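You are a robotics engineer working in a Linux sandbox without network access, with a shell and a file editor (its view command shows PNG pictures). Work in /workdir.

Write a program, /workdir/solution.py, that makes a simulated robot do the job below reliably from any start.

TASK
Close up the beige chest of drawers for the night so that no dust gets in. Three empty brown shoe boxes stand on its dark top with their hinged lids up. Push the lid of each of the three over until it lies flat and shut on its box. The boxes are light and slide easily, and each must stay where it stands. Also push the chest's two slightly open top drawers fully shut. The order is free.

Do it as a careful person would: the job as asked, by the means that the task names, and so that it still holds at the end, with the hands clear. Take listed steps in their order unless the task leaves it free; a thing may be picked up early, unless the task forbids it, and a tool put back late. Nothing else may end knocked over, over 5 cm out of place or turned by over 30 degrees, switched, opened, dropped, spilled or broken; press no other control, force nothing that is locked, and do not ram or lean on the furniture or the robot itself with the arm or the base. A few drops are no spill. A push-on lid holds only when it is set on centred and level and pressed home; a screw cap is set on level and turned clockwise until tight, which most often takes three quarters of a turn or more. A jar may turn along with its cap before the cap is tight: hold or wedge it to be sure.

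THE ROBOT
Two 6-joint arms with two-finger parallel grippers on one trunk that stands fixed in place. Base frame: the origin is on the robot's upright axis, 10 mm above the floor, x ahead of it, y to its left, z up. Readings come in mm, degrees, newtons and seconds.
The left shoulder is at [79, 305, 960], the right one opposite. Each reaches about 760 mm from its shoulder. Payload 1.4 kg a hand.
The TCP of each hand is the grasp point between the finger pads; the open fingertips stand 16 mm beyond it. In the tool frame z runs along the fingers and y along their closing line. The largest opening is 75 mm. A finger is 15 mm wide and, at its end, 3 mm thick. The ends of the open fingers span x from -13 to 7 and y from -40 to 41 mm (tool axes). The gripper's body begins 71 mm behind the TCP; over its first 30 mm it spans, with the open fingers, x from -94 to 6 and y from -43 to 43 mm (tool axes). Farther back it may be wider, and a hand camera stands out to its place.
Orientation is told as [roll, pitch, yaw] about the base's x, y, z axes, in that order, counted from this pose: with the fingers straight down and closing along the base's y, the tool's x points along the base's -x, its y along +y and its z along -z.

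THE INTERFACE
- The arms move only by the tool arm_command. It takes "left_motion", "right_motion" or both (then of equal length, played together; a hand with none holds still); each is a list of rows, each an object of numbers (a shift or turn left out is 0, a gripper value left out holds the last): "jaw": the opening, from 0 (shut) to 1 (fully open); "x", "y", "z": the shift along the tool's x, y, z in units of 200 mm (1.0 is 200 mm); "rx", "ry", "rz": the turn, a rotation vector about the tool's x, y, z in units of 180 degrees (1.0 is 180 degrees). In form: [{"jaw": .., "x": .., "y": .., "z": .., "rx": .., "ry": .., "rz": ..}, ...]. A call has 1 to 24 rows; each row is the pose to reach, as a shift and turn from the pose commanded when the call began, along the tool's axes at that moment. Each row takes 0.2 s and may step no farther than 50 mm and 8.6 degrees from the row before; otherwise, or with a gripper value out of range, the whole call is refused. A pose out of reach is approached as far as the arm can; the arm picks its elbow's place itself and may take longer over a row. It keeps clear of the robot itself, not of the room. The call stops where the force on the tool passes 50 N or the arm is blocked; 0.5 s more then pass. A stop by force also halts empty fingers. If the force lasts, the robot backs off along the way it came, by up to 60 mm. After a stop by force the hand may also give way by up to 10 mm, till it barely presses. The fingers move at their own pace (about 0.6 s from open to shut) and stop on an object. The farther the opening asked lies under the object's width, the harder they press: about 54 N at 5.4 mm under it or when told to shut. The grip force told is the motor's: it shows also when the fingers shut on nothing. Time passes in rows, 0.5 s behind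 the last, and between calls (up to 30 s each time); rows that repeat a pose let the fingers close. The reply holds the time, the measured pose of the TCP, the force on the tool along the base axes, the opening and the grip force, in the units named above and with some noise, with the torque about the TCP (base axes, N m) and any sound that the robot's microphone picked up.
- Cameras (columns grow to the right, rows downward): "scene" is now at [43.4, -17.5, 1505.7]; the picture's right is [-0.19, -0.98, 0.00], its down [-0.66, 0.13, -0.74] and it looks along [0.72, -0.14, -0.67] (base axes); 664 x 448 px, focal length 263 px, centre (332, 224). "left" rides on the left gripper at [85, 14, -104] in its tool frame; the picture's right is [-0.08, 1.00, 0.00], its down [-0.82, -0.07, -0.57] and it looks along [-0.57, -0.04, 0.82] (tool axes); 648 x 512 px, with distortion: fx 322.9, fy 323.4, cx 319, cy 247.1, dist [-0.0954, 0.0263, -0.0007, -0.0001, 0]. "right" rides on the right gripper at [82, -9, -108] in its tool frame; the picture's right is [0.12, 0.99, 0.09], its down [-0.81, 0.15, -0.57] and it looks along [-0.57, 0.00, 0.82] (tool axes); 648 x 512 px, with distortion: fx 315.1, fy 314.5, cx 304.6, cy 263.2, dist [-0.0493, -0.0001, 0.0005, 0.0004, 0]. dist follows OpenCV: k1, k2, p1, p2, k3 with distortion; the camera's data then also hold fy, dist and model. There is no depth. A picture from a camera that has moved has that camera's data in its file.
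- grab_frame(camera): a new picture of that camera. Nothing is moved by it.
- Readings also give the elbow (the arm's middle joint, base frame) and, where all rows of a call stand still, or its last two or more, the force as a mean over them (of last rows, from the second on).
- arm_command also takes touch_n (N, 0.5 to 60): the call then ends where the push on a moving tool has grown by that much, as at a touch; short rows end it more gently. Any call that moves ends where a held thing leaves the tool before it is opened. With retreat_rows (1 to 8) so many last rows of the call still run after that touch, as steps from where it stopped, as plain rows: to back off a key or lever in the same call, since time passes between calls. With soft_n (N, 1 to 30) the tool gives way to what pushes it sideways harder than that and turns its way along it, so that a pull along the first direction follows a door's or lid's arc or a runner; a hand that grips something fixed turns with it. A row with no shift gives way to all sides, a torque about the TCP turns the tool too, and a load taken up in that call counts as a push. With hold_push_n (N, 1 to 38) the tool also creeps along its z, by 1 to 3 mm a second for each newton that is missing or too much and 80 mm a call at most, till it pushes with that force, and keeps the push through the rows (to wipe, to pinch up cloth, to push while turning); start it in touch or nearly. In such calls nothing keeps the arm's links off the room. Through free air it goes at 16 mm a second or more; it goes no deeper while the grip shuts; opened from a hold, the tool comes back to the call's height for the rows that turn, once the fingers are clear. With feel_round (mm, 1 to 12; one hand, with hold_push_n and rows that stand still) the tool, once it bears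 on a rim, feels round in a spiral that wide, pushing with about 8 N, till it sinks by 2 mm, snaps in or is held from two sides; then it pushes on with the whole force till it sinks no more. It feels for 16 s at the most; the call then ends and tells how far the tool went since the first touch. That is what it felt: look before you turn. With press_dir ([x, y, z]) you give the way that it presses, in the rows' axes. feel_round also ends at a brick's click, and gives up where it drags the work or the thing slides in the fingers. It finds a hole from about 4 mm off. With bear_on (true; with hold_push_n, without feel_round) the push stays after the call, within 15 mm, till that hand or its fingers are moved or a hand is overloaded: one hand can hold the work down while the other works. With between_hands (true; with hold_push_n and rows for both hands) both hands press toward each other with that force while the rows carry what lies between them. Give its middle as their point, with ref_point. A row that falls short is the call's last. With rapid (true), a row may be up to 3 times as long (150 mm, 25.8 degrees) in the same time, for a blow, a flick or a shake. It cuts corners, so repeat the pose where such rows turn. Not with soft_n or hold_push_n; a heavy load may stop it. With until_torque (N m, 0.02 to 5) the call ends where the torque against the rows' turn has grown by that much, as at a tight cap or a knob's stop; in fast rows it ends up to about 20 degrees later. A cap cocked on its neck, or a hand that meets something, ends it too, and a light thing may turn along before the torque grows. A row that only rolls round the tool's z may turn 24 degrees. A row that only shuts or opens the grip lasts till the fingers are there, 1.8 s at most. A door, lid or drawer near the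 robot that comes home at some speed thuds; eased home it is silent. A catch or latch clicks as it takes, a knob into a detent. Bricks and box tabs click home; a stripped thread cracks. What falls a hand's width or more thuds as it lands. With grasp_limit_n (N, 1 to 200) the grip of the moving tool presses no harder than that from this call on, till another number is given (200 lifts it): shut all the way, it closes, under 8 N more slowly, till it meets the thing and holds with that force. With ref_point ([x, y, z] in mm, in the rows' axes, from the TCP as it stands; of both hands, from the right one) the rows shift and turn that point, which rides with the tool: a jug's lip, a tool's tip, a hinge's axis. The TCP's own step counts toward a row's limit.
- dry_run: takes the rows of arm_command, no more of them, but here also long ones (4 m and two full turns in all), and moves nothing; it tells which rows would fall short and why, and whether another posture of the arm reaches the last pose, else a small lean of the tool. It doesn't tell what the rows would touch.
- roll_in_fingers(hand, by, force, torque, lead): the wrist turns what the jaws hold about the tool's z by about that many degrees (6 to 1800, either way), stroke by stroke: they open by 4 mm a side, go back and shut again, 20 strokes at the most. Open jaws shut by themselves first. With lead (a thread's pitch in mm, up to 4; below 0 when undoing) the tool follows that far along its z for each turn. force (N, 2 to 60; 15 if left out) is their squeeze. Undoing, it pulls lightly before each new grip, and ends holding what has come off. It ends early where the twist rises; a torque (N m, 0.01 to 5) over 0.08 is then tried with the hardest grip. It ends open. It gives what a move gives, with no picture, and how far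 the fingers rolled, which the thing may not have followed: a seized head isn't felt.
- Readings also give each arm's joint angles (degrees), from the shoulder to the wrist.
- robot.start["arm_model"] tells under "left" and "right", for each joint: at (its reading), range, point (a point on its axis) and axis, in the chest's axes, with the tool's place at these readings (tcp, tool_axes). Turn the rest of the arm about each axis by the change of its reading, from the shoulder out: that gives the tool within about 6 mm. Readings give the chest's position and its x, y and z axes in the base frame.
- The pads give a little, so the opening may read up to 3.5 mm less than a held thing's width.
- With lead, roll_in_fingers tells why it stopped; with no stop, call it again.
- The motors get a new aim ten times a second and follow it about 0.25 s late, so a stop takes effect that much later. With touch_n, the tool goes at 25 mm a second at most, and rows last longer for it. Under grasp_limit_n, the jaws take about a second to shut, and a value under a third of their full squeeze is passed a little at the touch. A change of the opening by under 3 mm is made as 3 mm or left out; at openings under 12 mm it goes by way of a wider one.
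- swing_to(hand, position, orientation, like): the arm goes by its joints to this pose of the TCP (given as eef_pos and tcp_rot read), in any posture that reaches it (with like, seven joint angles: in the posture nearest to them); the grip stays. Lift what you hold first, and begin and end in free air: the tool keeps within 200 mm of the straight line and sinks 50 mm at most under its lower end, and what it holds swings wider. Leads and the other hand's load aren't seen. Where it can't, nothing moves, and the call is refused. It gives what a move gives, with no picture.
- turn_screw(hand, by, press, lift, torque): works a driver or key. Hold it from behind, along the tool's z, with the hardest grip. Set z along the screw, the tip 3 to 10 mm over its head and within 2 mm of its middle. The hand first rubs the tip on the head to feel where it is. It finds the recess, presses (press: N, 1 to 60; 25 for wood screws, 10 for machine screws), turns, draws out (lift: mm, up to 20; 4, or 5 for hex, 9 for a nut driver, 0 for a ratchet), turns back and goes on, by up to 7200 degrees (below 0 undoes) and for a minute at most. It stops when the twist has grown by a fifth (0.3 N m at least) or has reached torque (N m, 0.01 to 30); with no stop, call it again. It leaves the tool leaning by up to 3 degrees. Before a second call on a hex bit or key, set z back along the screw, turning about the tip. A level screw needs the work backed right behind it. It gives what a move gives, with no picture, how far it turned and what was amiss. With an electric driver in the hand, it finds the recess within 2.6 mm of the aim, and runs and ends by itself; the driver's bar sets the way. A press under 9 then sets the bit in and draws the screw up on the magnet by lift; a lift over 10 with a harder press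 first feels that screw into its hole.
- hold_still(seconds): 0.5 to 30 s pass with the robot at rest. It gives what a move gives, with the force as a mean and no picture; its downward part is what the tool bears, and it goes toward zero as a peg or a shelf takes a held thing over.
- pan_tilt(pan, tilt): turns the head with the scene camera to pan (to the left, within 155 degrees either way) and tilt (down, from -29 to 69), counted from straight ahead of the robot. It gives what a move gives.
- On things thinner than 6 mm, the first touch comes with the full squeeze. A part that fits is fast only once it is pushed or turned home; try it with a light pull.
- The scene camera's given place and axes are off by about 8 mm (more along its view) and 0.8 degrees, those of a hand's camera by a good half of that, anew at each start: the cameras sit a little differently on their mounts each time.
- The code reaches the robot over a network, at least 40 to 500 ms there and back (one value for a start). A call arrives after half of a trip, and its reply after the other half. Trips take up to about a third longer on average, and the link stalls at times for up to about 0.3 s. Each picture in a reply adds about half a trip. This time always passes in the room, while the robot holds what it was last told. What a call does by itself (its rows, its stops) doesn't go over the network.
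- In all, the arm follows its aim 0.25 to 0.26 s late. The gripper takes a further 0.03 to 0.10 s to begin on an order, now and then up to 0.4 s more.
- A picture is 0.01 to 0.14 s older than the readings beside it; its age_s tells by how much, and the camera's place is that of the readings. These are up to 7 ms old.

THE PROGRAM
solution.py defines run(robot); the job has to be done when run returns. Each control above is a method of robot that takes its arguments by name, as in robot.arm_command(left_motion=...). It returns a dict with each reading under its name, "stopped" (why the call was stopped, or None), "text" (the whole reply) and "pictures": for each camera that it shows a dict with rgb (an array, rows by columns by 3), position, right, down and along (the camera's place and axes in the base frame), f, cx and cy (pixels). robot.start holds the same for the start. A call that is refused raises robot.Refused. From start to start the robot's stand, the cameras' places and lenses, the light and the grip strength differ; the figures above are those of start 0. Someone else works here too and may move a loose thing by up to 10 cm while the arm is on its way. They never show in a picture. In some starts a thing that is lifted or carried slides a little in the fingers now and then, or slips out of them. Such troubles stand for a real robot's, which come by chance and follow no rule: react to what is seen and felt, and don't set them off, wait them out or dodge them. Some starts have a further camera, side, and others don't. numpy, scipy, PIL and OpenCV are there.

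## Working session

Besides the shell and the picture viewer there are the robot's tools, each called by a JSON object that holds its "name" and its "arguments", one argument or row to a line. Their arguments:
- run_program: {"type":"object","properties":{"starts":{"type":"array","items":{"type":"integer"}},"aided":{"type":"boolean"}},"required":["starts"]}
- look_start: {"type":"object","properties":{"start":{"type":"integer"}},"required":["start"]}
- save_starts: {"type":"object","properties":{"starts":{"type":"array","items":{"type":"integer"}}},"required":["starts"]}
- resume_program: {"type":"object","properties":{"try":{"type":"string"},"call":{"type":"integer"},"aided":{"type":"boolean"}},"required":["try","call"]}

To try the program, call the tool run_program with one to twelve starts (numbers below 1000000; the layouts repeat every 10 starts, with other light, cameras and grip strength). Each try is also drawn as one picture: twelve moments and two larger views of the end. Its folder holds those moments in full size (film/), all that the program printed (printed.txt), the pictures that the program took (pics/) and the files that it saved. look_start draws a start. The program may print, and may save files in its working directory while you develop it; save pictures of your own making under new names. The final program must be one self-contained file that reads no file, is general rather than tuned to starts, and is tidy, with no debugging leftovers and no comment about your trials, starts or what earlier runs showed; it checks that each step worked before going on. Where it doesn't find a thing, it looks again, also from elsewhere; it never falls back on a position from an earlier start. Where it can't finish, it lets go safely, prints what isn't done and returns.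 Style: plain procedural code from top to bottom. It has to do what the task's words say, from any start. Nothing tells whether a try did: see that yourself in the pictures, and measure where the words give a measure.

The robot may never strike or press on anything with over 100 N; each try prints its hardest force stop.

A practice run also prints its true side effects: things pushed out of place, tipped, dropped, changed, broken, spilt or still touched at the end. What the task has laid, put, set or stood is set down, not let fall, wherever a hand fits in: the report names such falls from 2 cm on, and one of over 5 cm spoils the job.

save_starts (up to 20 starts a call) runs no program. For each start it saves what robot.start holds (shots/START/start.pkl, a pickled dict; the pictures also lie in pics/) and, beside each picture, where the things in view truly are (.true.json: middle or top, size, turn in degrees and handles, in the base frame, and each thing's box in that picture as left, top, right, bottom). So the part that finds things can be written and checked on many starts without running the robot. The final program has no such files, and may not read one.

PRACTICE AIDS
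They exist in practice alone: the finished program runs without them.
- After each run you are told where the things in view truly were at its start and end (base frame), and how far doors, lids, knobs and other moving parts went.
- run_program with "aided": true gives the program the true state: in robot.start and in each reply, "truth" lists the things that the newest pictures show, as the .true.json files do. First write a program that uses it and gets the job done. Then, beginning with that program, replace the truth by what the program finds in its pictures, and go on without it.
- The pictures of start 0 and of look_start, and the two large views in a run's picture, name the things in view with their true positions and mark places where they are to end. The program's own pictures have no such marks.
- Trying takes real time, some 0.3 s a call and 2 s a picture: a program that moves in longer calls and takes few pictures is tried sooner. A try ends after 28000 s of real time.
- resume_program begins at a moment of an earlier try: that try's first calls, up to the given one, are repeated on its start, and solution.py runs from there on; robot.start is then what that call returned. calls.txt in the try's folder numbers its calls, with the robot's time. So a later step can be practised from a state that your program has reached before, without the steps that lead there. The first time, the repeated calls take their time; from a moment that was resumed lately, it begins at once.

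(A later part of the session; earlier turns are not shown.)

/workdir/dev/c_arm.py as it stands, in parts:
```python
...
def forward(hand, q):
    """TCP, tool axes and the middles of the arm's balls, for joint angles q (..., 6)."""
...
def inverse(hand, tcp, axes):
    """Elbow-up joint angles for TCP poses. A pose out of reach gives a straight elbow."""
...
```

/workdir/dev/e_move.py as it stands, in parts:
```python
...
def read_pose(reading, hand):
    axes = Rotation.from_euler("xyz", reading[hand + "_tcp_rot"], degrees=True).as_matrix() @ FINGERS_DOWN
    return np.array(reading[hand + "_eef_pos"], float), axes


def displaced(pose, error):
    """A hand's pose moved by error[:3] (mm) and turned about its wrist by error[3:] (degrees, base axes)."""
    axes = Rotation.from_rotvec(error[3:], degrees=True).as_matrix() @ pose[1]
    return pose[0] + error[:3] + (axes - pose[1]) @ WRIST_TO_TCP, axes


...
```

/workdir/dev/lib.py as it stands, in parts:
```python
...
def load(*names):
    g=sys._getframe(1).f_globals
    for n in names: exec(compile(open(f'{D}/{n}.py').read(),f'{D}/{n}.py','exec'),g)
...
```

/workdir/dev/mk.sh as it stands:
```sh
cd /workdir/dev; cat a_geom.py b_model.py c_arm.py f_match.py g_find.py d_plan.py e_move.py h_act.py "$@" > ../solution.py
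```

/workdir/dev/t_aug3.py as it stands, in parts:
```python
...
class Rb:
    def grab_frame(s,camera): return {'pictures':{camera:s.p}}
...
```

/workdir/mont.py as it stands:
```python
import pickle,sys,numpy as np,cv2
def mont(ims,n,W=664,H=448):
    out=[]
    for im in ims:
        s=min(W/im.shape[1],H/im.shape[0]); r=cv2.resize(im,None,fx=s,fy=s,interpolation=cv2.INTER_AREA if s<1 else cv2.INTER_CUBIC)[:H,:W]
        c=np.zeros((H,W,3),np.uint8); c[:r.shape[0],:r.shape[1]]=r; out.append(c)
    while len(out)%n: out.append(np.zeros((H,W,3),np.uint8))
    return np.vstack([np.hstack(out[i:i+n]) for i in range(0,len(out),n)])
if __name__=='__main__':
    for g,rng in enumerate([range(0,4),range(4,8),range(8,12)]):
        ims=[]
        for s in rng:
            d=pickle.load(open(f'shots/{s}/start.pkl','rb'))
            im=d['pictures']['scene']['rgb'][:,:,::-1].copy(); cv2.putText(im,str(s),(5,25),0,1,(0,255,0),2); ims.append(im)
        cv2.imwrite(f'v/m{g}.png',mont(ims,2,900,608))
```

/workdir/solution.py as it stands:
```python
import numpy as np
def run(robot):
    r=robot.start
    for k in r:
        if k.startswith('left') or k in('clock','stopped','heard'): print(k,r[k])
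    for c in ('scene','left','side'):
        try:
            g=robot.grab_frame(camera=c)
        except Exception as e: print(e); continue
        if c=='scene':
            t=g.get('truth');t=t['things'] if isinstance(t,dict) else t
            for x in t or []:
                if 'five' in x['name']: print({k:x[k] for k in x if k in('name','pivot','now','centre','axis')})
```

View /workdir/v/a.png

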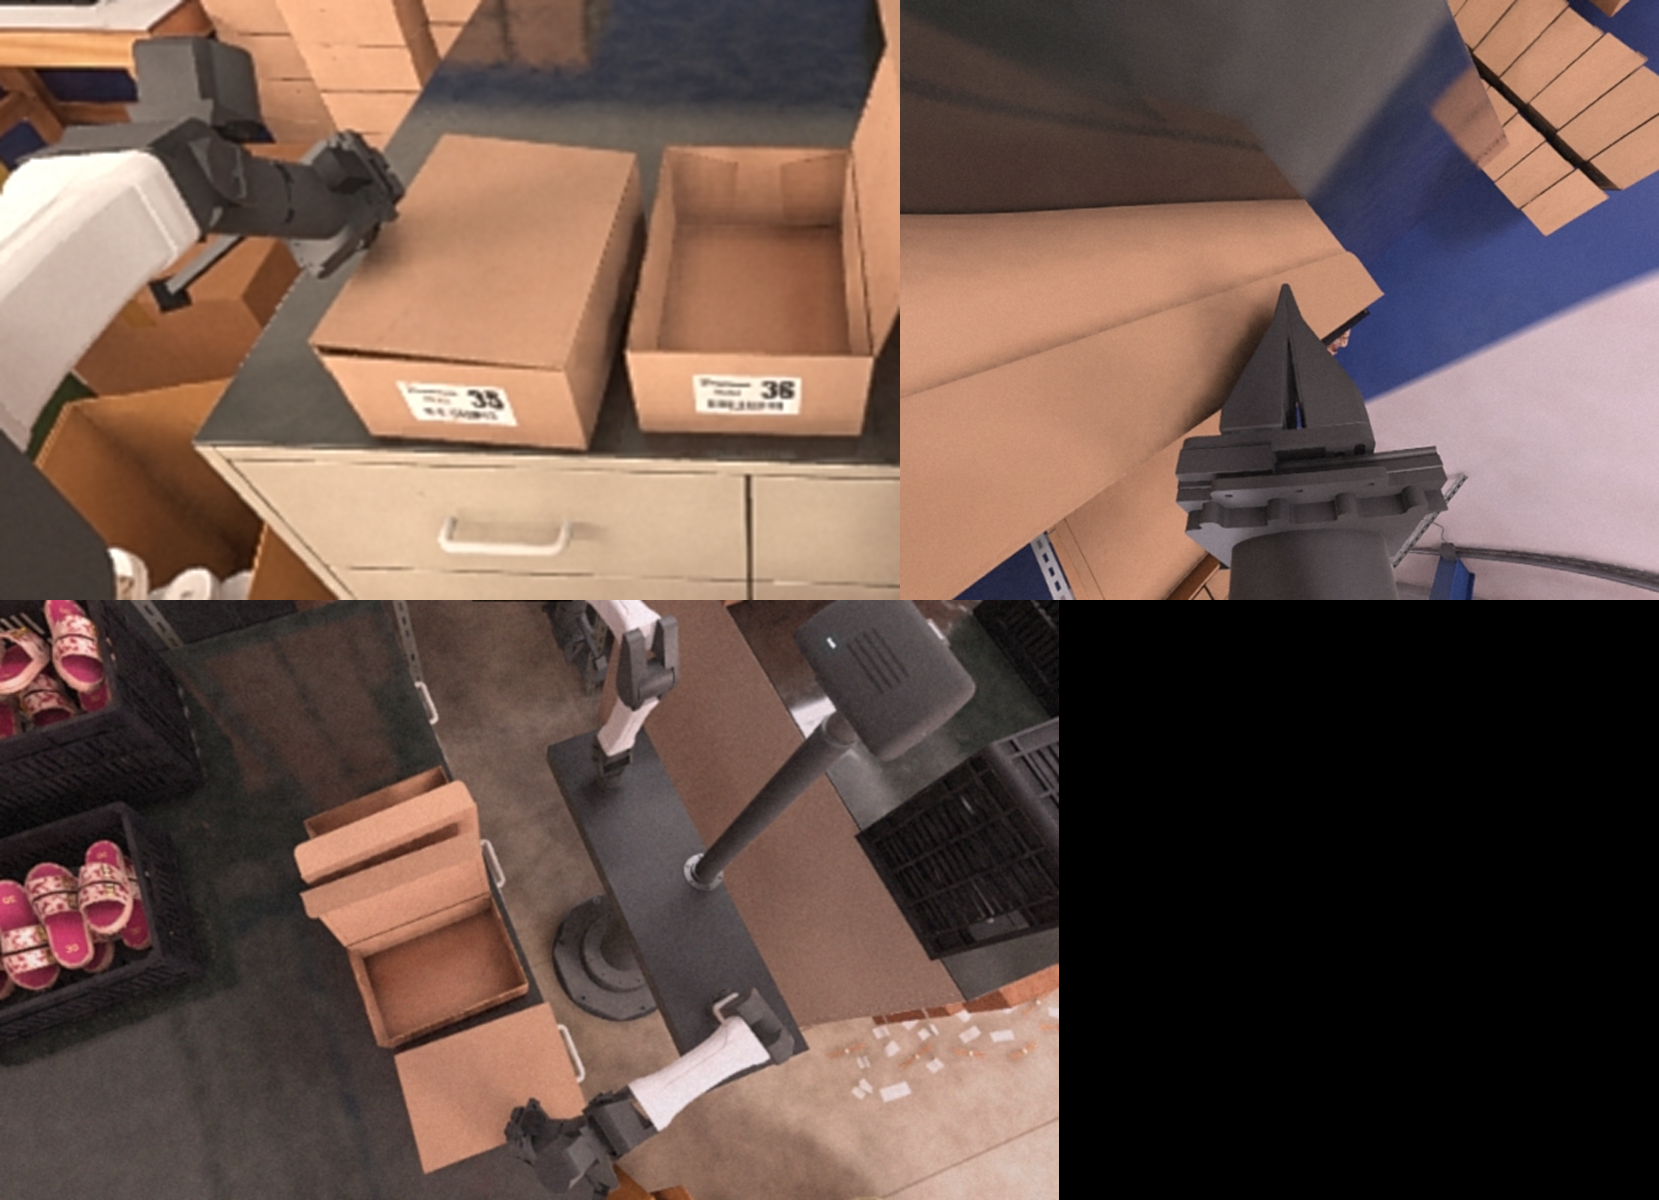

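{"name": "resume_program", "arguments": {
  "try": "016_start2909",
  "call": 61,
  "aided": true
}}

```text
start 2909: the program ran to its end; ended at 140 s after 3 calls; force stops 0; side effects: none; picture: runs/019_start2909/film.png
truly, at the start (base frame, mm): size thirty-five praia box lid middle [574.0, 206.0, 1171.0], turned to 89.9 degrees (shut 0.0, open 165.0); size thirty-seven praia box lid middle [572.0, -143.0, 1186.0], turned to 93.0 degrees (shut 0.0, open 165.0); size thirty-six praia box lid middle [584.0, -89.0, 1169.0], turned to 101.8 degrees (shut 0.0, open 165.0); insole chest second column first drawer middle [579.0, -206.0, 789.0], slid to 57.4 (shut 0.0, open 402.0); insole chest first column first drawer middle [575.0, 260.0, 789.0], slid to 57.4 (shut 0.0, open 402.0); insole middle [559.0, -322.0, 736.0], turned -177.0 degrees; shoe box middle [578.0, -241.0, 1011.0], turned 4.0 degrees; insole middle [558.0, -207.0, 736.0], turned -179.0 degrees; shoe box middle [573.0, 299.0, 1003.0], turned -180.0 degrees; insole middle [557.0, -92.0, 736.0], turned -178.0 degrees; insole middle [553.0, 375.0, 736.0], turned -178.0 degrees
truly, at the end (base frame, mm): size thirty-five praia box lid middle [565.0, 303.0, 1107.0], turned to 28.2 degrees (shut 0.0, open 165.0); size thirty-seven praia box lid middle [572.0, -143.0, 1186.0], turned to 93.0 degrees (shut 0.0, open 165.0); size thirty-six praia box lid middle [584.0, -89.0, 1169.0], turned to 101.8 degrees (shut 0.0, open 165.0); insole chest second column first drawer middle [636.0, -206.0, 789.0], slid to -0.0 (shut 0.0, open 402.0); insole chest first column first drawer middle [632.0, 261.0, 789.0], slid to -0.0 (shut 0.0, open 402.0); shoe box middle [564.0,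 297.0, 1003.0], turned 178.0 degrees; shoe box middle [582.0, 27.0, 1003.0], turned -179.0 degrees
truly, parts that move: size thirty-five praia box lid turns from 0 (shut) to 165 (open) degrees: 89.9 at the start, 28.2 to 89.9 on the way, 28.2 at the end; size thirty-seven praia box lid turns from 0 (shut) to 165 (open) degrees: 93 at the start, 93 to 93 on the way, 93 at the end; size thirty-six praia box lid turns from 0 (shut) to 165 (open) degrees: 101.8 at the start, 101.8 to 101.8 on the way, 101.8 at the end; insole chest second column first drawer slides from 0 (shut) to 402 (open) mm: 57.4 at the start, -0 to 57.4 on the way, -0 at the end; insole chest first column first drawer slides from 0 (shut) to 402 (open) mm: 57.4 at the start, -0 to 57.4 on the way, -0 at the end; insole chest first column second drawer slides from 0 (shut) to 402 (open) mm: 0 at the start, 0 to 0 on the way, 0 at the end; insole chest second column second drawer slides from 0 (shut) to 402 (open) mm: 0 at the start, 0 to 0 on the way, 0 at the end
stopped None
clock 139.6
left_eef_pos [573.8, 370.2, 1172.6]
left_tcp_rot [44.6, -39.6, -76.1]
left_contact_force [9.7, 3.0, 7.6]
left_wrist_torque [-0.06, 0.14, -0.05]
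left_finger_gap 0.0
left_gripper_force 40.7
left_joint angles [-11.9, 24.1, 0.0, 47.0, 56.3, 64.6, -58.6]
left_elbow [185.0, 325.9, 1200.9]
left joints allow a turn about the tool's z of [50.0, -40.0]
{'name': 'size thirty-five praia box lid', 'centre': [565.0, 303.0, 1107.0], 'axis': [1.0, -0.04, 0.0], 'pivot': [561.0, 200.0, 1057.0], 'now': 28.2}
```

{"name": "resume_program", "arguments": {
  "try": "016_start2010",
  "call": 50,
  "aided": true
}}

```text
start 2010: the program ran to its end; ended at 127 s after 3 calls; force stops 0; side effects: open box lid is still touched; picture: runs/020_start2010/film.png
truly, at the start (base frame, mm): size thirty-five praia box lid middle [591.0, 78.0, 1219.0], turned to 85.2 degrees (shut 0.0, open 165.0); size thirty-seven praia box lid middle [546.0, -271.0, 1235.0], turned to 93.0 degrees (shut 0.0, open 165.0); size thirty-six praia box lid middle [575.0, -218.0, 1219.0], turned to 90.1 degrees (shut 0.0, open 165.0); insole chest second column first drawer middle [547.0, -360.0, 820.0], slid to 60.0 (shut 0.0, open 420.0); insole chest first column first drawer middle [605.0, 125.0, 820.0], slid to 60.0 (shut 0.0, open 420.0); soda crystals tub middle [447.0, -615.0, 1053.0], turned -8.0 degrees; lid middle [447.0, -615.0, 1114.0], turned -8.0 degrees; shoe box middle [541.0, -374.0, 1052.0], turned -3.0 degrees; insole middle [512.0, -476.0, 765.0], turned 176.0 degrees; shoe box middle [614.0, 161.0, 1044.0], turned 165.0 degrees; insole middle [526.0, -357.0, 765.0], turned 174.0 degrees; insole middle [598.0, 246.0, 765.0], turned 174.0 degrees
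truly, at the end (base frame, mm): size thirty-five praia box lid middle [615.0, 165.0, 1150.0], turned to 22.5 degrees (shut 0.0, open 165.0); size thirty-seven praia box lid middle [546.0, -271.0, 1235.0], turned to 93.0 degrees (shut 0.0, open 165.0); size thirty-six praia box lid middle [575.0, -218.0, 1219.0], turned to 90.1 degrees (shut 0.0, open 165.0); insole chest second column first drawer middle [607.0, -367.0, 820.0], slid to -0.0 (shut 0.0, open 420.0); insole chest first column first drawer middle [665.0, 118.0, 820.0], slid to -0.0 (shut 0.0, open 420.0); shoe box middle [606.0, 156.0, 1052.0], turned 162.0 degrees; shoe box middle [576.0, -121.0, 1044.0], turned 180.0 degrees; soda crystals tub middle [447.0, -615.0, 1053.0], turned -8.0 degrees; lid middle [447.0, -615.0, 1114.0], turned -8.0 degrees; small spray bottle middle [849.0, -15.0, 1102.0], turned 89.0 degrees; small spray bottle trigger middle [848.0, -45.0, 1170.0], turned to -0.0 degrees (shut 0.0, open 20.0)
truly, parts that move: size thirty-five praia box lid turns from 0 (shut) to 165 (open) degrees: 85.2 at the start, 22.4 to 85.2 on the way, 22.5 at the end; size thirty-seven praia box lid turns from 0 (shut) to 165 (open) degrees: 93 at the start, 93 to 93 on the way, 93 at the end; size thirty-six praia box lid turns from 0 (shut) to 165 (open) degrees: 90.1 at the start, 90.1 to 90.1 on the way, 90.1 at the end; insole chest second column first drawer slides from 0 (shut) to 420 (open) mm: 60 at the start, -0 to 60 on the way, -0 at the end; insole chest first column first drawer slides from 0 (shut) to 420 (open) mm: 60 at the start, -0 to 60 on the way, -0 at the end; insole chest first column second drawer slides from 0 (shut) to 420 (open) mm: 0 at the start, 0 to 0 on the way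, 0 at the end; insole chest third column first drawer slides from 0 (shut) to 420 (open) mm: 0 at the start, 0 to 0 on the way, 0 at the end; insole chest second column second drawer slides from 0 (shut) to 420 (open) mm: 0 at the start, 0 to 0 on the way, 0 at the end
stopped None
clock 125.3
left_eef_pos [512.4, 184.4, 1149.3]
left_tcp_rot [-87.0, -16.6, 76.2]
left_contact_force [0.3, -0.1, 0.6]
left_wrist_torque [0.03, -0.02, -0.01]
left_finger_gap 6.3
left_gripper_force 0.3
left_joint angles [7.1, -8.4, 0.0, 123.0, -21.7, 84.2, 73.1]
left_elbow [41.0, 301.8, 1221.1]
{'name': 'size thirty-five praia box lid', 'centre': [615.0, 165.0, 1150.0], 'axis': [0.95, -0.31, -0.05], 'pivot': [578.0, 60.0, 1108.0], 'now': 22.4}
```

{"name": "resume_program", "arguments": {
  "try": "016_start2010",
  "call": 51,
  "aided": true
}}

```text
start 2010: the program ran to its end; ended at 129 s after 3 calls; force stops 0; side effects: open box lid is still touched; picture: runs/021_start2010/film.png
truly, at the start (base frame, mm): size thirty-five praia box lid middle [591.0, 78.0, 1219.0], turned to 85.2 degrees (shut 0.0, open 165.0); size thirty-seven praia box lid middle [546.0, -271.0, 1235.0], turned to 93.0 degrees (shut 0.0, open 165.0); size thirty-six praia box lid middle [575.0, -218.0, 1219.0], turned to 90.1 degrees (shut 0.0, open 165.0); insole chest second column first drawer middle [547.0, -360.0, 820.0], slid to 60.0 (shut 0.0, open 420.0); insole chest first column first drawer middle [605.0, 125.0, 820.0], slid to 60.0 (shut 0.0, open 420.0); soda crystals tub middle [447.0, -615.0, 1053.0], turned -8.0 degrees; lid middle [447.0, -615.0, 1114.0], turned -8.0 degrees; shoe box middle [541.0, -374.0, 1052.0], turned -3.0 degrees; insole middle [512.0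, -476.0, 765.0], turned 176.0 degrees; shoe box middle [614.0, 161.0, 1044.0], turned 165.0 degrees; insole middle [526.0, -357.0, 765.0], turned 174.0 degrees; insole middle [598.0, 246.0, 765.0], turned 174.0 degrees
truly, at the end (base frame, mm): size thirty-five praia box lid middle [614.0, 166.0, 1142.0], turned to 22.5 degrees (shut 0.0, open 165.0); size thirty-seven praia box lid middle [546.0, -271.0, 1235.0], turned to 93.0 degrees (shut 0.0, open 165.0); size thirty-six praia box lid middle [575.0, -218.0, 1219.0], turned to 90.1 degrees (shut 0.0, open 165.0); insole chest second column first drawer middle [607.0, -367.0, 820.0], slid to -0.0 (shut 0.0, open 420.0); insole chest first column first drawer middle [665.0, 118.0, 820.0], slid to -0.0 (shut 0.0, open 420.0); shoe box middle [611.0, 156.0, 1044.0], turned 161.0 degrees; shoe box middle [576.0, -121.0, 1044.0], turned 180.0 degrees; soda crystals tub middle [447.0, -615.0, 1053.0], turned -8.0 degrees; small spray bottle middle [849.0, -15.0, 1102.0], turned 89.0 degrees; lid middle [447.0, -615.0, 1114.0], turned -8.0 degrees; small spray bottle trigger middle [848.0, -45.0, 1170.0], turned to -0.0 degrees (shut 0.0, open 20.0)
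truly, parts that move: size thirty-five praia box lid turns from 0 (shut) to 165 (open) degrees: 85.2 at the start, 22.4 to 85.2 on the way, 22.5 at the end; size thirty-seven praia box lid turns from 0 (shut) to 165 (open) degrees: 93 at the start, 93 to 93 on the way, 93 at the end; size thirty-six praia box lid turns from 0 (shut) to 165 (open) degrees: 90.1 at the start, 90.1 to 90.1 on the way, 90.1 at the end; insole chest second column first drawer slides from 0 (shut) to 420 (open) mm: 60 at the start, -0 to 60 on the way, -0 at the end; insole chest first column first drawer slides from 0 (shut) to 420 (open) mm: 60 at the start, -0 to 60 on the way, -0 at the end; small spray bottle trigger turns from 0 (shut) to 20 (open) degrees: -0 at the start, -0 to -0 on the way, -0 at the end
stopped None
clock 127.1
left_eef_pos [523.2, 183.4, 1152.0]
left_tcp_rot [-86.3, -22.8, 71.5]
left_contact_force [-5.7, -0.3, -3.7]
left_wrist_torque [-0.08, -0.07, 0.05]
left_finger_gap 37.4
left_gripper_force 0.2
left_joint angles [5.3, -5.3, 0.0, 118.1, -19.4, 78.2, 66.4]
left_elbow [56.0, 299.8, 1223.1]
left joints allow a turn about the tool's z of [180.0, -50.0]
{'name': 'size thirty-five praia box lid', 'centre': [614.0, 166.0, 1142.0], 'axis': [0.95, -0.32, 0.0], 'pivot': [578.0, 61.0, 1100.0], 'now': 22.5}
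```

```bash
cd /workdir; python - <<E
import cv2,numpy as np,glob
rows=[]
for r in('020_start2010','021_start2010'):
    fs=sorted(glob.glob(f'runs/{r}/pics/*.png'))[-3:]
    z=cv2.resize(cv2.imread(fs[0])[130:301,90:346],(768,512),interpolation=cv2.INTER_CUBIC)
    s=cv2.imread(fs[2]);h,w=s.shape[:2]
    s=cv2.resize(s[int(h*.55):,int(w*.35):int(w*.35)+int(h*.55)],(626,512),interpolation=cv2.INTER_CUBIC)
    rows.append(np.hstack([z,cv2.imread(fs[1]),s]))
cv2.imwrite('v/a.png',np.vstack(rows))
E
```

```text
(no output)
```

View /workdir/v/a.png

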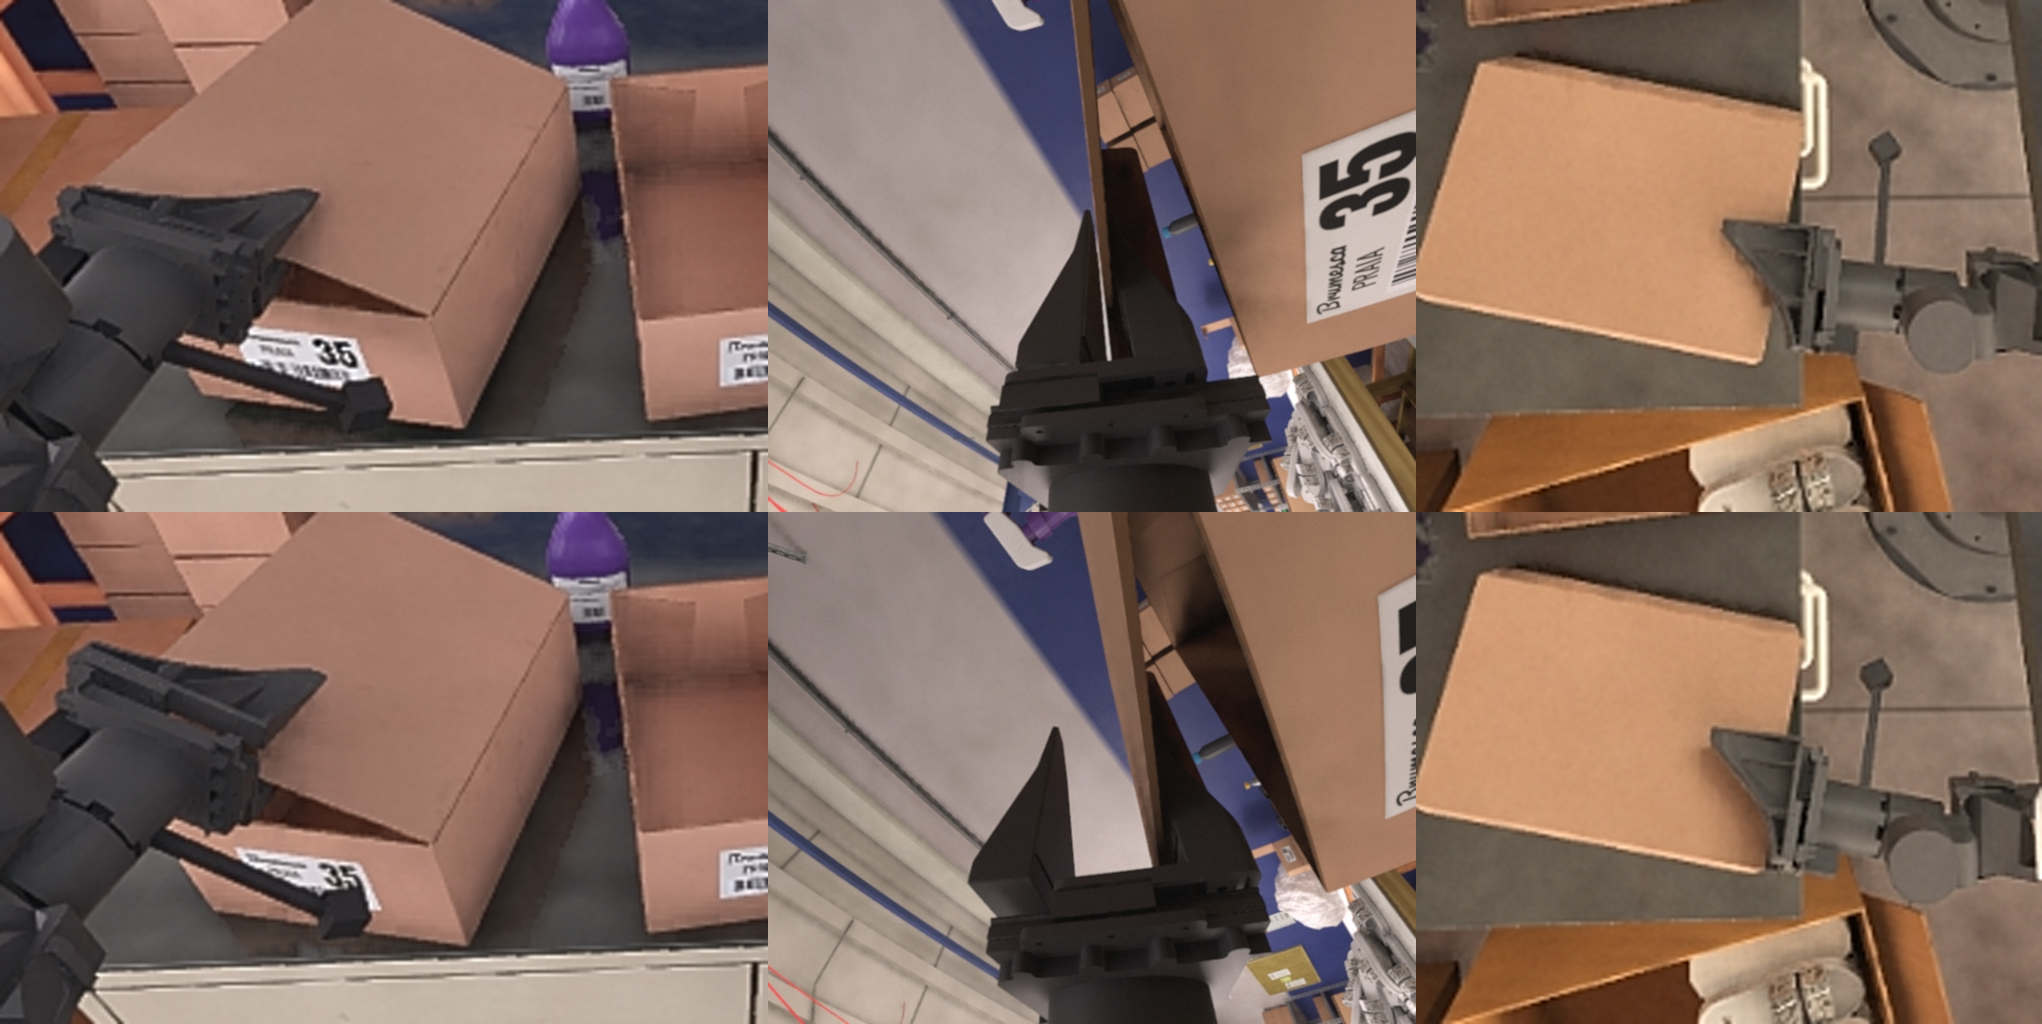

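```bash
cd /workdir; sh dev/mk.sh; cat dev/lib.py | head -30; cat dev/brief.py; cat > dev/t_lift.py <<'E'
import pickle,glob,sys,numpy as np
np.set_printoptions(precision=1,suppress=True,linewidth=200)
for f in sorted(sum([glob.glob(f'/workdir/runs/{g}/log.pkl') for g in sys.argv[1:]],[])):
    L=pickle.load(open(f,'rb'));cur=None;s=''
    for e in L:
        if e['tag']!='watch': continue
        i=e['job'][1]
        t=[x for x in e['truth'] if ('five','six','seven')[i] in x['name']][0]
        ax=np.array(t['axis'])*np.sign(t['axis'][0])
        if e['job']!=cur: cur=e['job'];z0=t['pivot'][2];s+=f'\n   box{i}';continue
        s+=f" | {t['now']:.0f}° up {t['pivot'][2]-z0:.0f},{t['pivot'][2]-z0-150*ax[2]:.0f}"
    print(f.split('/')[-2],s)
E
python dev/t_lift.py '013_*' '014_*'
```

```text
import pickle,glob,sys,os,time
D=os.path.dirname(os.path.abspath(__file__))
def load(*names):
    g=sys._getframe(1).f_globals
    for n in names: exec(compile(open(f'{D}/{n}.py').read(),f'{D}/{n}.py','exec'),g)
def logs(pat,tag):
    import re
    for f in sorted(glob.glob(f'{D}/../runs/{pat}/log.pkl')):
        for e in pickle.load(open(f,'rb')):
            if 'pic' in e and re.search(tag,e['tag']):
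                e['name']=f.split('/')[-2]+' '+e['tag']; yield e
sys.path.insert(0,D+'/..')
from mont import mont
import sys,re,glob
for d in sorted(sum((glob.glob('/workdir/runs/'+p) for p in sys.argv[1:]),[])):
    print('##',d.split('/')[-1]);job=''
    for l in open(d+'/trace.txt'):
        l=re.sub(r' +',' ',l.rstrip()).replace('[ ','[').replace(' ]',']')
        if re.match('tip_lid|press_lid|shut_dr',l):
            job=l.split()[0]
            if job=='tip_lid' or l.split()[2]!='0': print(l)
        elif l.startswith('= press') or 'FAIL' in l or l.startswith(' look None') or (l.startswith(' !') and 'None thud' not in l) or l.startswith('= tip'): print(l)
        elif l.startswith('= shut') and '0.0' not in l: print(l)
        elif job=='tip_lid':
            if l.startswith(' sight'): print(l[:l.index('moved')])
            elif l.startswith(' watch'):
                m=re.search(r'(aside \S+|None .*\]) \| true near (.*)',l)
                if not m[2].startswith('[0. 0.] yaw 0.0') or 'None' in l: print('  w',m[1],m[2])
            elif l.startswith(' mv'):
                g=float(re.search(r'gap (\S+)',l)[1])
                if g<12 and 12<pg<30 or (g>12 and pg>g-3 and '[0. 0.]' not in l and not 30<pg<40>g>30): print('  m',l[9:l.index(' F ')])
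                pg=g
        if 'pg' not in dir(): pg=0
013_start0 
   box0 | 80° up 2,2 | 59° up 2,2 | 41° up 5,4 | 24° up 5,2
   box1 | 76° up 0,0 | 62° up 0,0 | 38° up 0,0 | 24° up 0,0
   box2 | 80° up 4,4 | 59° up 7,7 | 38° up 8,8 | 24° up 10,10
013_start3 
   box0 | 97° up 0,0 | 81° up 0,0 | 52° up 0,0 | 42° up 0,0 | 26° up 0,0
   box1 | 81° up 0,0 | 53° up 0,0 | 37° up 0,0 | 24° up 0,0
   box2 | 78° up 0,0 | 59° up 0,0 | 39° up 0,0 | 25° up 1,1
013_start4 
   box0 | 73° up 0,0 | 50° up 0,0 | 39° up 0,0 | 22° up 0,0
   box1 | 78° up 0,0 | 58° up 0,0 | 39° up 0,0 | 28° up 0,0
   box2 | 80° up 0,0 | 58° up 0,0 | 40° up 0,0 | 24° up 0,0
013_start7 
   box0 | 78° up 0,0 | 57° up 0,0 | 41° up 0,0 | 26° up 0,0
   box1 | 80° up 0,0 | 60° up 0,0 | 37° up 0,0 | 22° up 0,0
   box2 | 59° up 0,0 | 42° up 0,0 | 24° up 0,0
013_start8 
   box0 | 79° up 1,1 | 57° up 0,0 | 41° up 0,0 | 26° up 0,0
   box1 | 75° up 0,0 | 57° up 0,0 | 40° up 0,0 | 26° up 0,0
   box2 | 77° up 0,0 | 58° up 0,0 | 37° up 0,0 | 23° up 0,0
013_start9 
   box0 | 81° up 0,0 | 58° up 0,0 | 41° up 0,0 | 25° up 0,0
   box1 | 80° up 0,0 | 58° up 0,0 | 39° up 0,0 | 25° up 0,0
   box2 | 74° up 0,0 | 51° up 0,0 | 35° up 0,0 | 23° up 0,0
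014_start20 
   box0 | 75° up 0,0 | 62° up 0,0 | 44° up 0,0 | 25° up 1,1
   box1 | 76° up 0,0 | 60° up 0,0 | 40° up 0,0 | 26° up 1,1
   box2 | 78° up 0,0 | 58° up 0,0 | 40° up 2,2 | 24° up 4,4
014_start21 
   box0 | 77° up 0,0 | 60° up 0,0 | 40° up 0,0 | 23° up 0,0
   box1 | 79° up 0,0 | 59° up 0,0 | 40° up 1,1 | 25° up 2,2
   box2 | 80° up 0,0 | 59° up 0,0 | 40° up 0,0 | 26° up 0,0
014_start23 
   box0 | 102° up 0,0 | 79° up 0,0 | 50° up 0,0 | 39° up 0,0 | 24° up 0,0
   box1 | 75° up 0,0 | 55° up 0,0 | 38° up 0,0 | 26° up 0,0
   box2 | 79° up 0,0 | 51° up 0,0 | 37° up 0,0 | 24° up 0,0
014_start25 
   box0 | 74° up 0,0 | 52° up 0,0 | 40° up 0,0 | 26° up 0,0
   box1 | 74° up 0,0 | 54° up 0,0 | 38° up 0,0 | 25° up 0,0
   box2 | 75° up 0,0 | 58° up 0,0 | 39° up 0,0 | 25° up 0,0
014_start26 
   box0 | 76° up 0,0 | 63° up 0,0 | 39° up 0,0 | 24° up 0,0
   box1 | 74° up 0,0 | 61° up 0,0 | 42° up 1,1 | 26° up 6,6
   box2 | 53° up 0,0 | 42° up 0,0 | 25° up 0,0
014_start29 
   box0 | 75° up 0,0 | 58° up 0,0 | 42° up 0,0 | 26° up 0,0
   box1 | 76° up 0,0 | 53° up 0,0 | 37° up 0,0 | 21° up 0,0
   box2 | 74° up 0,0 | 57° up 0,0 | 38° up 0,0 | 26° up 0,0
```

```bash
cd /workdir; grep -v '^   mv' runs/014_start20/trace.txt | cut -c1-170 | head -60
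```

```text
 look (array([55.6, 55.4]), array([85.7, 90.8, 93.4])) true (array([55.2, 55.2]), array([85.2, 90.1, 93. ]))
shut_drawer 0 0 t 16 out 55.2
= shut_drawer 0 left out -0.0
 look (array([ 0.8, 55.4]), array([85.7, 90.8, 93.5])) true (array([-0. , 55.2]), array([85.2, 90.1, 93. ]))
shut_drawer 1 0 t 45 out 55.2
   ! arm_command None thud
= shut_drawer 1 right out -0.0
 look (array([ 0.8, -0. ]), array([85.7, 90.9, 93.4])) true (array([-0., -0.]), array([85.2, 90.1, 93. ]))
tip_lid 0 0 t 82 near [0. 0.] yaw 0.0 lid 85.2
  sight True [178.   96.5] err [-6.7  3.7 13.9  1.8 -1.4 -2. ] moved [-5.8  2.1 15.9]
  sight True [102.  99.] err [-9.4 -6.3 15.9  1.  -1.3  0.8] moved [-0.7 -3.   2.3]
  watch [-0.3 -0.5] [ 0.  85.6] [95.  90.7] aside -4.3 | true near [0. 0.] yaw 0.0 lid 85.2
  watch [-0.6 -6.6] [-1.5 75.7] [64. 87.] aside 1.4 | true near [-1.2 -6.3] yaw -1.8 lid 74.9
  watch [-7.2 11.1] [-5.8 62.6] [55. 86.] aside 0.5 | true near [-7.9 12.5] yaw -6.2 lid 61.9
  watch [-9.6 13.8] [-5. 44.] [92.  95.7] aside -0.5 | true near [-10.3  15.3] yaw -5.4 lid 43.9
  watch [-7.4  7.6] [-3.7 25.9] [85.  96.3] aside -1.2 | true near [-8.6  8.6] yaw -4.2 lid 25.3
= tip_lid 0 left near [-8.6  8.6] yaw -4.2 lid 25.3
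 look (array([ 1., -0.]), array([25.6, 90.9, 93.4])) true (array([-0., -0.]), array([25.3, 90.1, 93. ]))
press_lid 0 0 t 124 near [-8.6  8.6] yaw -4.2 lid 25.3
   ! arm_command None thud
= press_lid 0 left near [-11.6   6.6] yaw -3.6 lid -0.0
 look (array([ 0.9, -0. ]), array([ 0.5, 90.8, 93.4])) true (array([-0., -0.]), array([-0. , 90.1, 93. ]))
tip_lid 1 0 t 157 near [0. 0.] yaw 0.0 lid 90.1
  sight True [171.   96.1] err [-6.3 -1.8  8.2  1.2  0.7 -1.6] moved [ -8.7   2.7 -11.3]
  sight True [ 90. 100.] err [-8.1 -1.9 15.7  1.3 -0.5 -1. ] moved [-0.7  1.7 11.1]
  watch [-0.3  0.7] [-0.2 90.9] [100.   97.2] aside 0.6 | true near [0. 0.] yaw 0.0 lid 90.1
  watch [-1.4 -8.4] [-0.7 77. ] [60.  96.4] aside 5.9 | true near [  0.2 -10. ] yaw 0.0 lid 76.2
  watch [-6.5 11. ] [-2.6 60.7] [72.  97.2] aside -3.4 | true near [-6.4  9.7] yaw -2.3 lid 59.8
  watch [-6.7 11.1] [-2.8 41. ] [66.  99.3] aside -5.0 | true near [-7.5 11.9] yaw -2.8 lid 40.3
  watch [-7.  12.3] [-2.1 26.8] [70.  99.3] aside -1.5 | true near [-8.8 12.5] yaw -2.3 lid 26.2
= tip_lid 1 left near [-8.8 12.5] yaw -2.3 lid 26.2
 look (array([ 0.8, -0.1]), array([ 0.5, 26.6, 93.4])) true (array([-0., -0.]), array([-0. , 26.2, 93. ]))
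press_lid 1 0 t 208 near [-8.8 12.5] yaw -2.3 lid 26.2
   ! arm_command None thud
= press_lid 1 right near [-2.9 11.8] yaw -1.7 lid -0.0
 look (array([ 0.7, -0.2]), array([ 0.5,  0.2, 93.4])) true (array([-0., -0.]), array([-0., -0., 93.]))
tip_lid 2 0 t 249 near [0. 0.] yaw 0.0 lid 93.0
  sight True [175.   94.5] err [ 3.5 -5.9  0.2 -3.9  1.5 -1.2] moved [  0.5 -15.4  -1.5]
  sight True [183.   96.4] err [ 3.1 -2.7  0.1 -2.7  2.2 -1.7] moved [-1.6  3.2 -2.6]
  watch None [26.  77.4] | true near [0. 0.] yaw 0.0 lid 93.0
  watch [0.6 1.3] [ 1.8 78.6] [77.  90.8] aside 0.0 | true near [-0.4  1.7] yaw 2.3 lid 77.8
  watch [-1.9  2.2] [ 3.4 58.7] [93.  95.3] aside -0.4 | true near [-1.4  3.9] yaw 4.0 lid 57.8
  watch [0.8 1.1] [ 2.3 39.8] [89.  94.7] aside -1.2 | true near [-1.5  1.2] yaw 2.9 lid 39.5
  watch [ 4.4 -1.5] [ 0.9 25.6] [83.  93.7] aside 1.8 | true near [ 2.6 -0.4] yaw 1.2 lid 24.3
= tip_lid 2 right near [ 2.4 -2.4] yaw 1.2 lid 24.3
 look (array([ 0.9, -0.1]), array([ 0.5,  0.3, 24.4])) true (array([-0., -0.]), array([-0. , -0. , 24.3]))
press_lid 2 0 t 292 near [ 2.4 -2.4] yaw 1.2 lid 24.3
   ! arm_command None thud
= press_lid 2 right near [ 2.6 -9.5] yaw 1.2 lid -0.0
 look (array([ 0.9, -0.1]), array([ 0.5,  0.3, -0.1])) true (array([-0., -0.]), array([-0., -0., -0.]))
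```

```bash
cd /workdir/dev; cat > t_err.py <<'E'
from lib import *
load('a_geom','b_model','c_arm','e_move')
np.set_printoptions(precision=1,suppress=True,linewidth=200)
R=[];Q=[]
for f in sorted(glob.glob('../runs/01[234]_*/log.pkl')):
    L=pickle.load(open(f,'rb'));S={'left':[],'right':[]}
    for e,n in zip(L,L[1:]):
        if e['tag']=='sight':
            h=e['cam'];tp=displaced(e['aim'][h],n['error'][h]);rd=read_pose(e['reading'],h)
            if np.allclose(e['error'][h],n['error'][h]): continue
            S[h].append((e['job'][1],e['aim'][h],tp,n['error'][h],e['error'][h],rd))
    for h,s in S.items():
        if len(s)<4: continue
        print(f.split('/')[-2],h)
        for i,aim,tp,er,_,rd in s: print('   ',i,inverse(h,*aim),'true-read',inverse(h,*tp)-inverse(h,*rd),'read-aim',inverse(h,*rd)-inverse(h,*aim),tp[0]-aim[0])
        for a in s:
            for b in s:
                if a[0]!=b[0]:
                    dq=inverse(h,*a[2])-inverse(h,*a[1])
                    R.append([np.linalg.norm(x-b[2][0]) for x in (b[1][0],displaced(b[1],a[3])[0],forward(h,inverse(h,*b[1])+dq)[0],displaced(b[1],a[3]/2)[0])])
R=np.array(R);print('zero, twist, joints, half: rms',np.sqrt((R**2).mean(0)),'max',R.max(0))
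E
python t_err.py | tail -42
```

```text
013_start9 left
    0 [-31.6 -36.3 127.1  22.6  30.1 -11.7] true-read [ 2.1 -1.1  2.6 -5.3 -1.8  0.1] read-aim [ 0.3  0.1 -0.1  0.  -0.3  0.2] [8.  3.9 2.6]
    0 [-32.4 -36.6 131.9  -1.8  32.5   0.9] true-read [ 1.4 -2.5  3.8 -5.1 -1.2 -0.1] read-aim [-0.   0.2 -0.5  0.7  0.  -0.3] [-1.8  6.7  2.3]
    1 [-67.4  30.5  56.3  60.1  63.  -37.5] true-read [ 0.  -0.8  3.  -4.5  0.4 -1.1] read-aim [ 0.1 -0.7  0.6 -0.2 -0.6  0.4] [ 2.5 -3.5 -2.2]
    1 [-67.   21.4  95.1 -46.6  63.9  34.2] true-read [-0.2 -0.4  1.4 -3.6  1.  -0.2] read-aim [-0.2 -0.7 -0.1  0.2  0.1 -0.2] [-4.6  6.1  6.2]
014_start20 left
    0 [-26.7 -39.2 125.4  24.    9.1  -7.9] true-read [-0.1 -0.7 -2.4  2.  -1.   2.6] read-aim [ 0.2 -0.1 -0.5  0.8 -0.2  0.2] [-5.8  2.1 15.9]
    0 [-26.1 -33.4 142.4 -18.1  12.6  -6.5] true-read [-2.7 -1.6 -1.9  2.7  3.6  1.5] read-aim [-0.2 -0.1 -0.7  0.6  0.1 -0.1] [-7.8 -3.4 18.8]
    1 [-74.5  26.6  60.6  57.9  59.9 -50.3] true-read [-1.1  1.9 -4.7  4.  -0.1  0.4] read-aim [ 0.2 -0.8  1.  -0.8 -0.6  0.4] [-7.8 -3.4  6.4]
    1 [-70.7  19.4  95.7 -27.2  65.6   1.6] true-read [-1.  -0.2 -1.7  0.9  0.2  3. ] read-aim [-0.1 -0.5 -0.7  1.2 -0.1 -0.7] [-8.  -4.  16.9]
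014_start21 left
    0 [ 22.5 -33.  114.7  30.  -23.7  17.1] true-read [-1.2 -1.4  2.6 -3.6  2.5 -5.8] read-aim [-0.1  0.1 -0.2  0.5  0.1 -0.3] [ 1.8 -3.7 -1.7]
    0 [ 21.3 -30.9 128.9  -5.9 -29.8  12.5] true-read [ 0.3 -1.   2.4 -3.3  0.6 -4.9] read-aim [-0.  -0.2 -0.9  1.1  0.5  0.7] [-3.3  0.5  2.9]
    1 [-46.3 -27.3 109.5  37.2  36.2  -7.8] true-read [-0.9 -0.6  2.4 -3.8  1.8 -3.5] read-aim [ 0.4 -0.1  0.7 -0.4 -0.5  0.4] [ 2.8 -4.7 -5.3]
    1 [-41.1 -29.4 127.1  -5.2  27.5   8.8] true-read [-1.  -0.2  1.8 -3.4  1.6 -3.8] read-aim [ 0.1 -0.4 -0.2  0.4  0.1 -0.2] [-2.5 -3.2  1.8]
    2 [-55.2 -12.4  94.   40.2  43.1 -15.5] true-read [-1.3  0.3  1.4 -2.9  2.4 -6.2] read-aim [-0.2  0.1 -0.7  0.6  0.1 -0.1] [ -0.6 -10.8   0.6]
    2 [-49.  -16.7 126.5 -29.1  33.6  12.6] true-read [-2.  -0.5  5.  -7.5  2.8 -4. ] read-aim [-0.5 -0.2 -1.4  1.3  0.8 -0.7] [-12.   -4.5  -3.6]
014_start23 left
    0 [ 24.7 -40.8 115.2  35.8 -20.2  27.1] true-read [ 2.6 -0.8  0.3  0.  -2.3  1.9] read-aim [ 0.4 -0.1 -0.1  0.4 -0.1 -0.2] [-6.2  6.8  1.7]
    0 [ 28.2 -46.7 133.3   3.9 -31.8  18. ] true-read [ 2.6 -1.   1.  -0.8 -2.7  0.6] read-aim [-0.6  0.1 -0.5  0.9  0.7  0.5] [-5.   3.7  0.3]
    1 [-62.  -25.9 103.7  50.4  57.1 -34.2] true-read [-2.7 -0.8  0.7  1.4  2.4 -0.9] read-aim [-0.   0.2  0.1  0.6 -0.3 -0.3] [-9.3  0.7 -3.6]
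    1 [-49.9 -21.6 101.4  39.8  45.4 -23. ] true-read [-2.2 -1.4  1.5 -0.1  2.   0.5] read-aim [-0.4 -0.1  0.3  0.9  0.8 -0.6] [-11.3   1.2  -3.6]
    2 [-56.  -24.6  99.3  45.9  42.7 -27.5] true-read [-1.7 -1.5  1.5 -0.5  1.4  0.1] read-aim [-0.1  0.1 -0.1  0.3  0.1 -0.1] [-7.5  0.8 -0.5]
    2 [-53.5 -28.2 130.7 -25.6  44.6   5.4] true-read [-1.9 -1.4  1.5 -0.9  1.7  0.8] read-aim [-0.3 -0.4 -0.7  0.7  0.4 -0.3] [-11.2   1.1   3.2]
014_start25 left
    0 [ 35.6 -40.4 118.9  35.5 -33.4  22. ] true-read [10.6 -0.1 -2.8  2.1 -9.5  3.8] read-aim [ 0.  -0.2 -0.1  0.4 -0.   0.1] [-17.8  19.2  19.8]
    0 [ 23.4 -37.6 137.6  -6.8 -27.2   7.8] true-read [ 6.8 -2.5 -2.7  2.1 -6.4 -0.9] read-aim [ 0.4 -0.3 -0.2  0.4 -0.7  0.5] [-19.   15.2  28.8]
    1 [-48.5 -26.9 113.   37.6  39.8 -28.5] true-read [-1.6 -4.6 -0.   1.5  1.6 -1.8] read-aim [ 0.1  0.3 -0.3  0.4 -0.3 -0.1] [-14.    8.2  18.5]
    1 [-40.3 -27.4 124.3   8.3  34.8  -9.7] true-read [-0.7 -5.5 -0.   2.1  0.7 -1.1] read-aim [-0.2 -0.  -0.4  0.5  0.4 -0.6] [-18.1  10.3  25.2]
    2 [-63.2 -10.6  98.   46.8  55.3 -46.2] true-read [-3.5 -3.9  0.8  2.   2.7 -4.8] read-aim [ 0.3 -0.   0.5 -0.2 -0.4  0.3] [-18.1   5.6  12.9]
    2 [-59.  -10.3 129.6 -46.6  61.2   8.7] true-read [-3.  -6.1  2.3 -1.4  3.2  0.3] read-aim [ 0.3 -0.4 -0.2  1.  -0.2 -0.6] [-24.2  15.   21.3]
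014_start26 left
    0 [ 51.7 -34.7 119.6  33.7 -44.4  18.4] true-read [ 3.4 -0.   0.5  0.4 -4.8  5.2] read-aim [ 0.5 -0.1  0.1  0.3 -0.1  0.1] [-7.8  5.6 -0.7]
    0 [ 41.6 -34.7 137.1 -10.9 -35.1  -4. ] true-read [ 2.4 -0.4  0.3  0.2 -4.1  3.6] read-aim [ 0.2 -0.5 -0.3  0.7 -0.4  0.5] [-8.3  1.6  1.8]
    1 [-46.4 -33.3 117.1  38.9  45.5 -33.1] true-read [-1.3  0.7 -0.4  0.4  0.1  3.5] read-aim [ 0.1  0.3 -0.5  0.5 -0.1 -0.1] [-1.8 -4.  -0.5]
    1 [-34.3 -31.7 120.2  24.6  33.2 -21.5] true-read [-1.1 -0.5  0.6 -0.  -0.7  4.6] read-aim [-0.5  0.  -0.7  0.9  0.7 -0.5] [-6.  -3.2  0.3]
014_start29 right
    1 [ 52.7 -22.7 107.5  32.8 -43.7  32.9] true-read [-4.1  0.2  0.8  0.4  4.4 -1.2] read-aim [ 0.4  0.4 -0.5  0.6 -0.2  0.3] [  8.   -8.  -12.4]
    1 [ 53.4 -19.7 134.1 -45.5 -53.2  -3.5] true-read [-4.   0.6 -2.   7.   4.8  4.1] read-aim [ 0.3 -0.5 -0.4  0.5 -0.1  0.3] [14.5 -1.6 -1.9]
    2 [ 50.  -31.  103.7  45.6 -41.6  16.9] true-read [-4.7  0.1  0.6  1.1  4.6 -1.7] read-aim [ 0.1 -0.   0.1  0.3  0.  -0. ] [  4.6 -11.3 -12.5]
    2 [ 45.  -34.1 136.3 -29.3 -39.7 -13.1] true-read [-3.8  0.2  1.7  1.6  4.8  1.8] read-aim [ 0.1 -0.3 -0.5  0.9  0.   0.4] [  8.6  -4.6 -15.9]
zero, twist, joints, half: rms [18.1 14.6 20.7 13.7] max [39.3 46.5 72.4 42.6]
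```

```bash
cd /workdir; tail -7 runs/016_start2909/calls.txt; cat > dev/peek.py <<'E'
import numpy as np
def run(robot):
    print(robot.start['text'][:1500])
    for c in ('scene','left','side'):
        try: robot.grab_frame(camera=c)
        except Exception as e: print(e)
E
cp dev/peek.py solution.py
```

```text
140 302.0 s swing_to
141 302.0 s grab_frame
142 309.5 s arm_command
143 314.5 s arm_command
144 319.9 s arm_command
145 325.3 s arm_command
146 326.1 s arm_command
```

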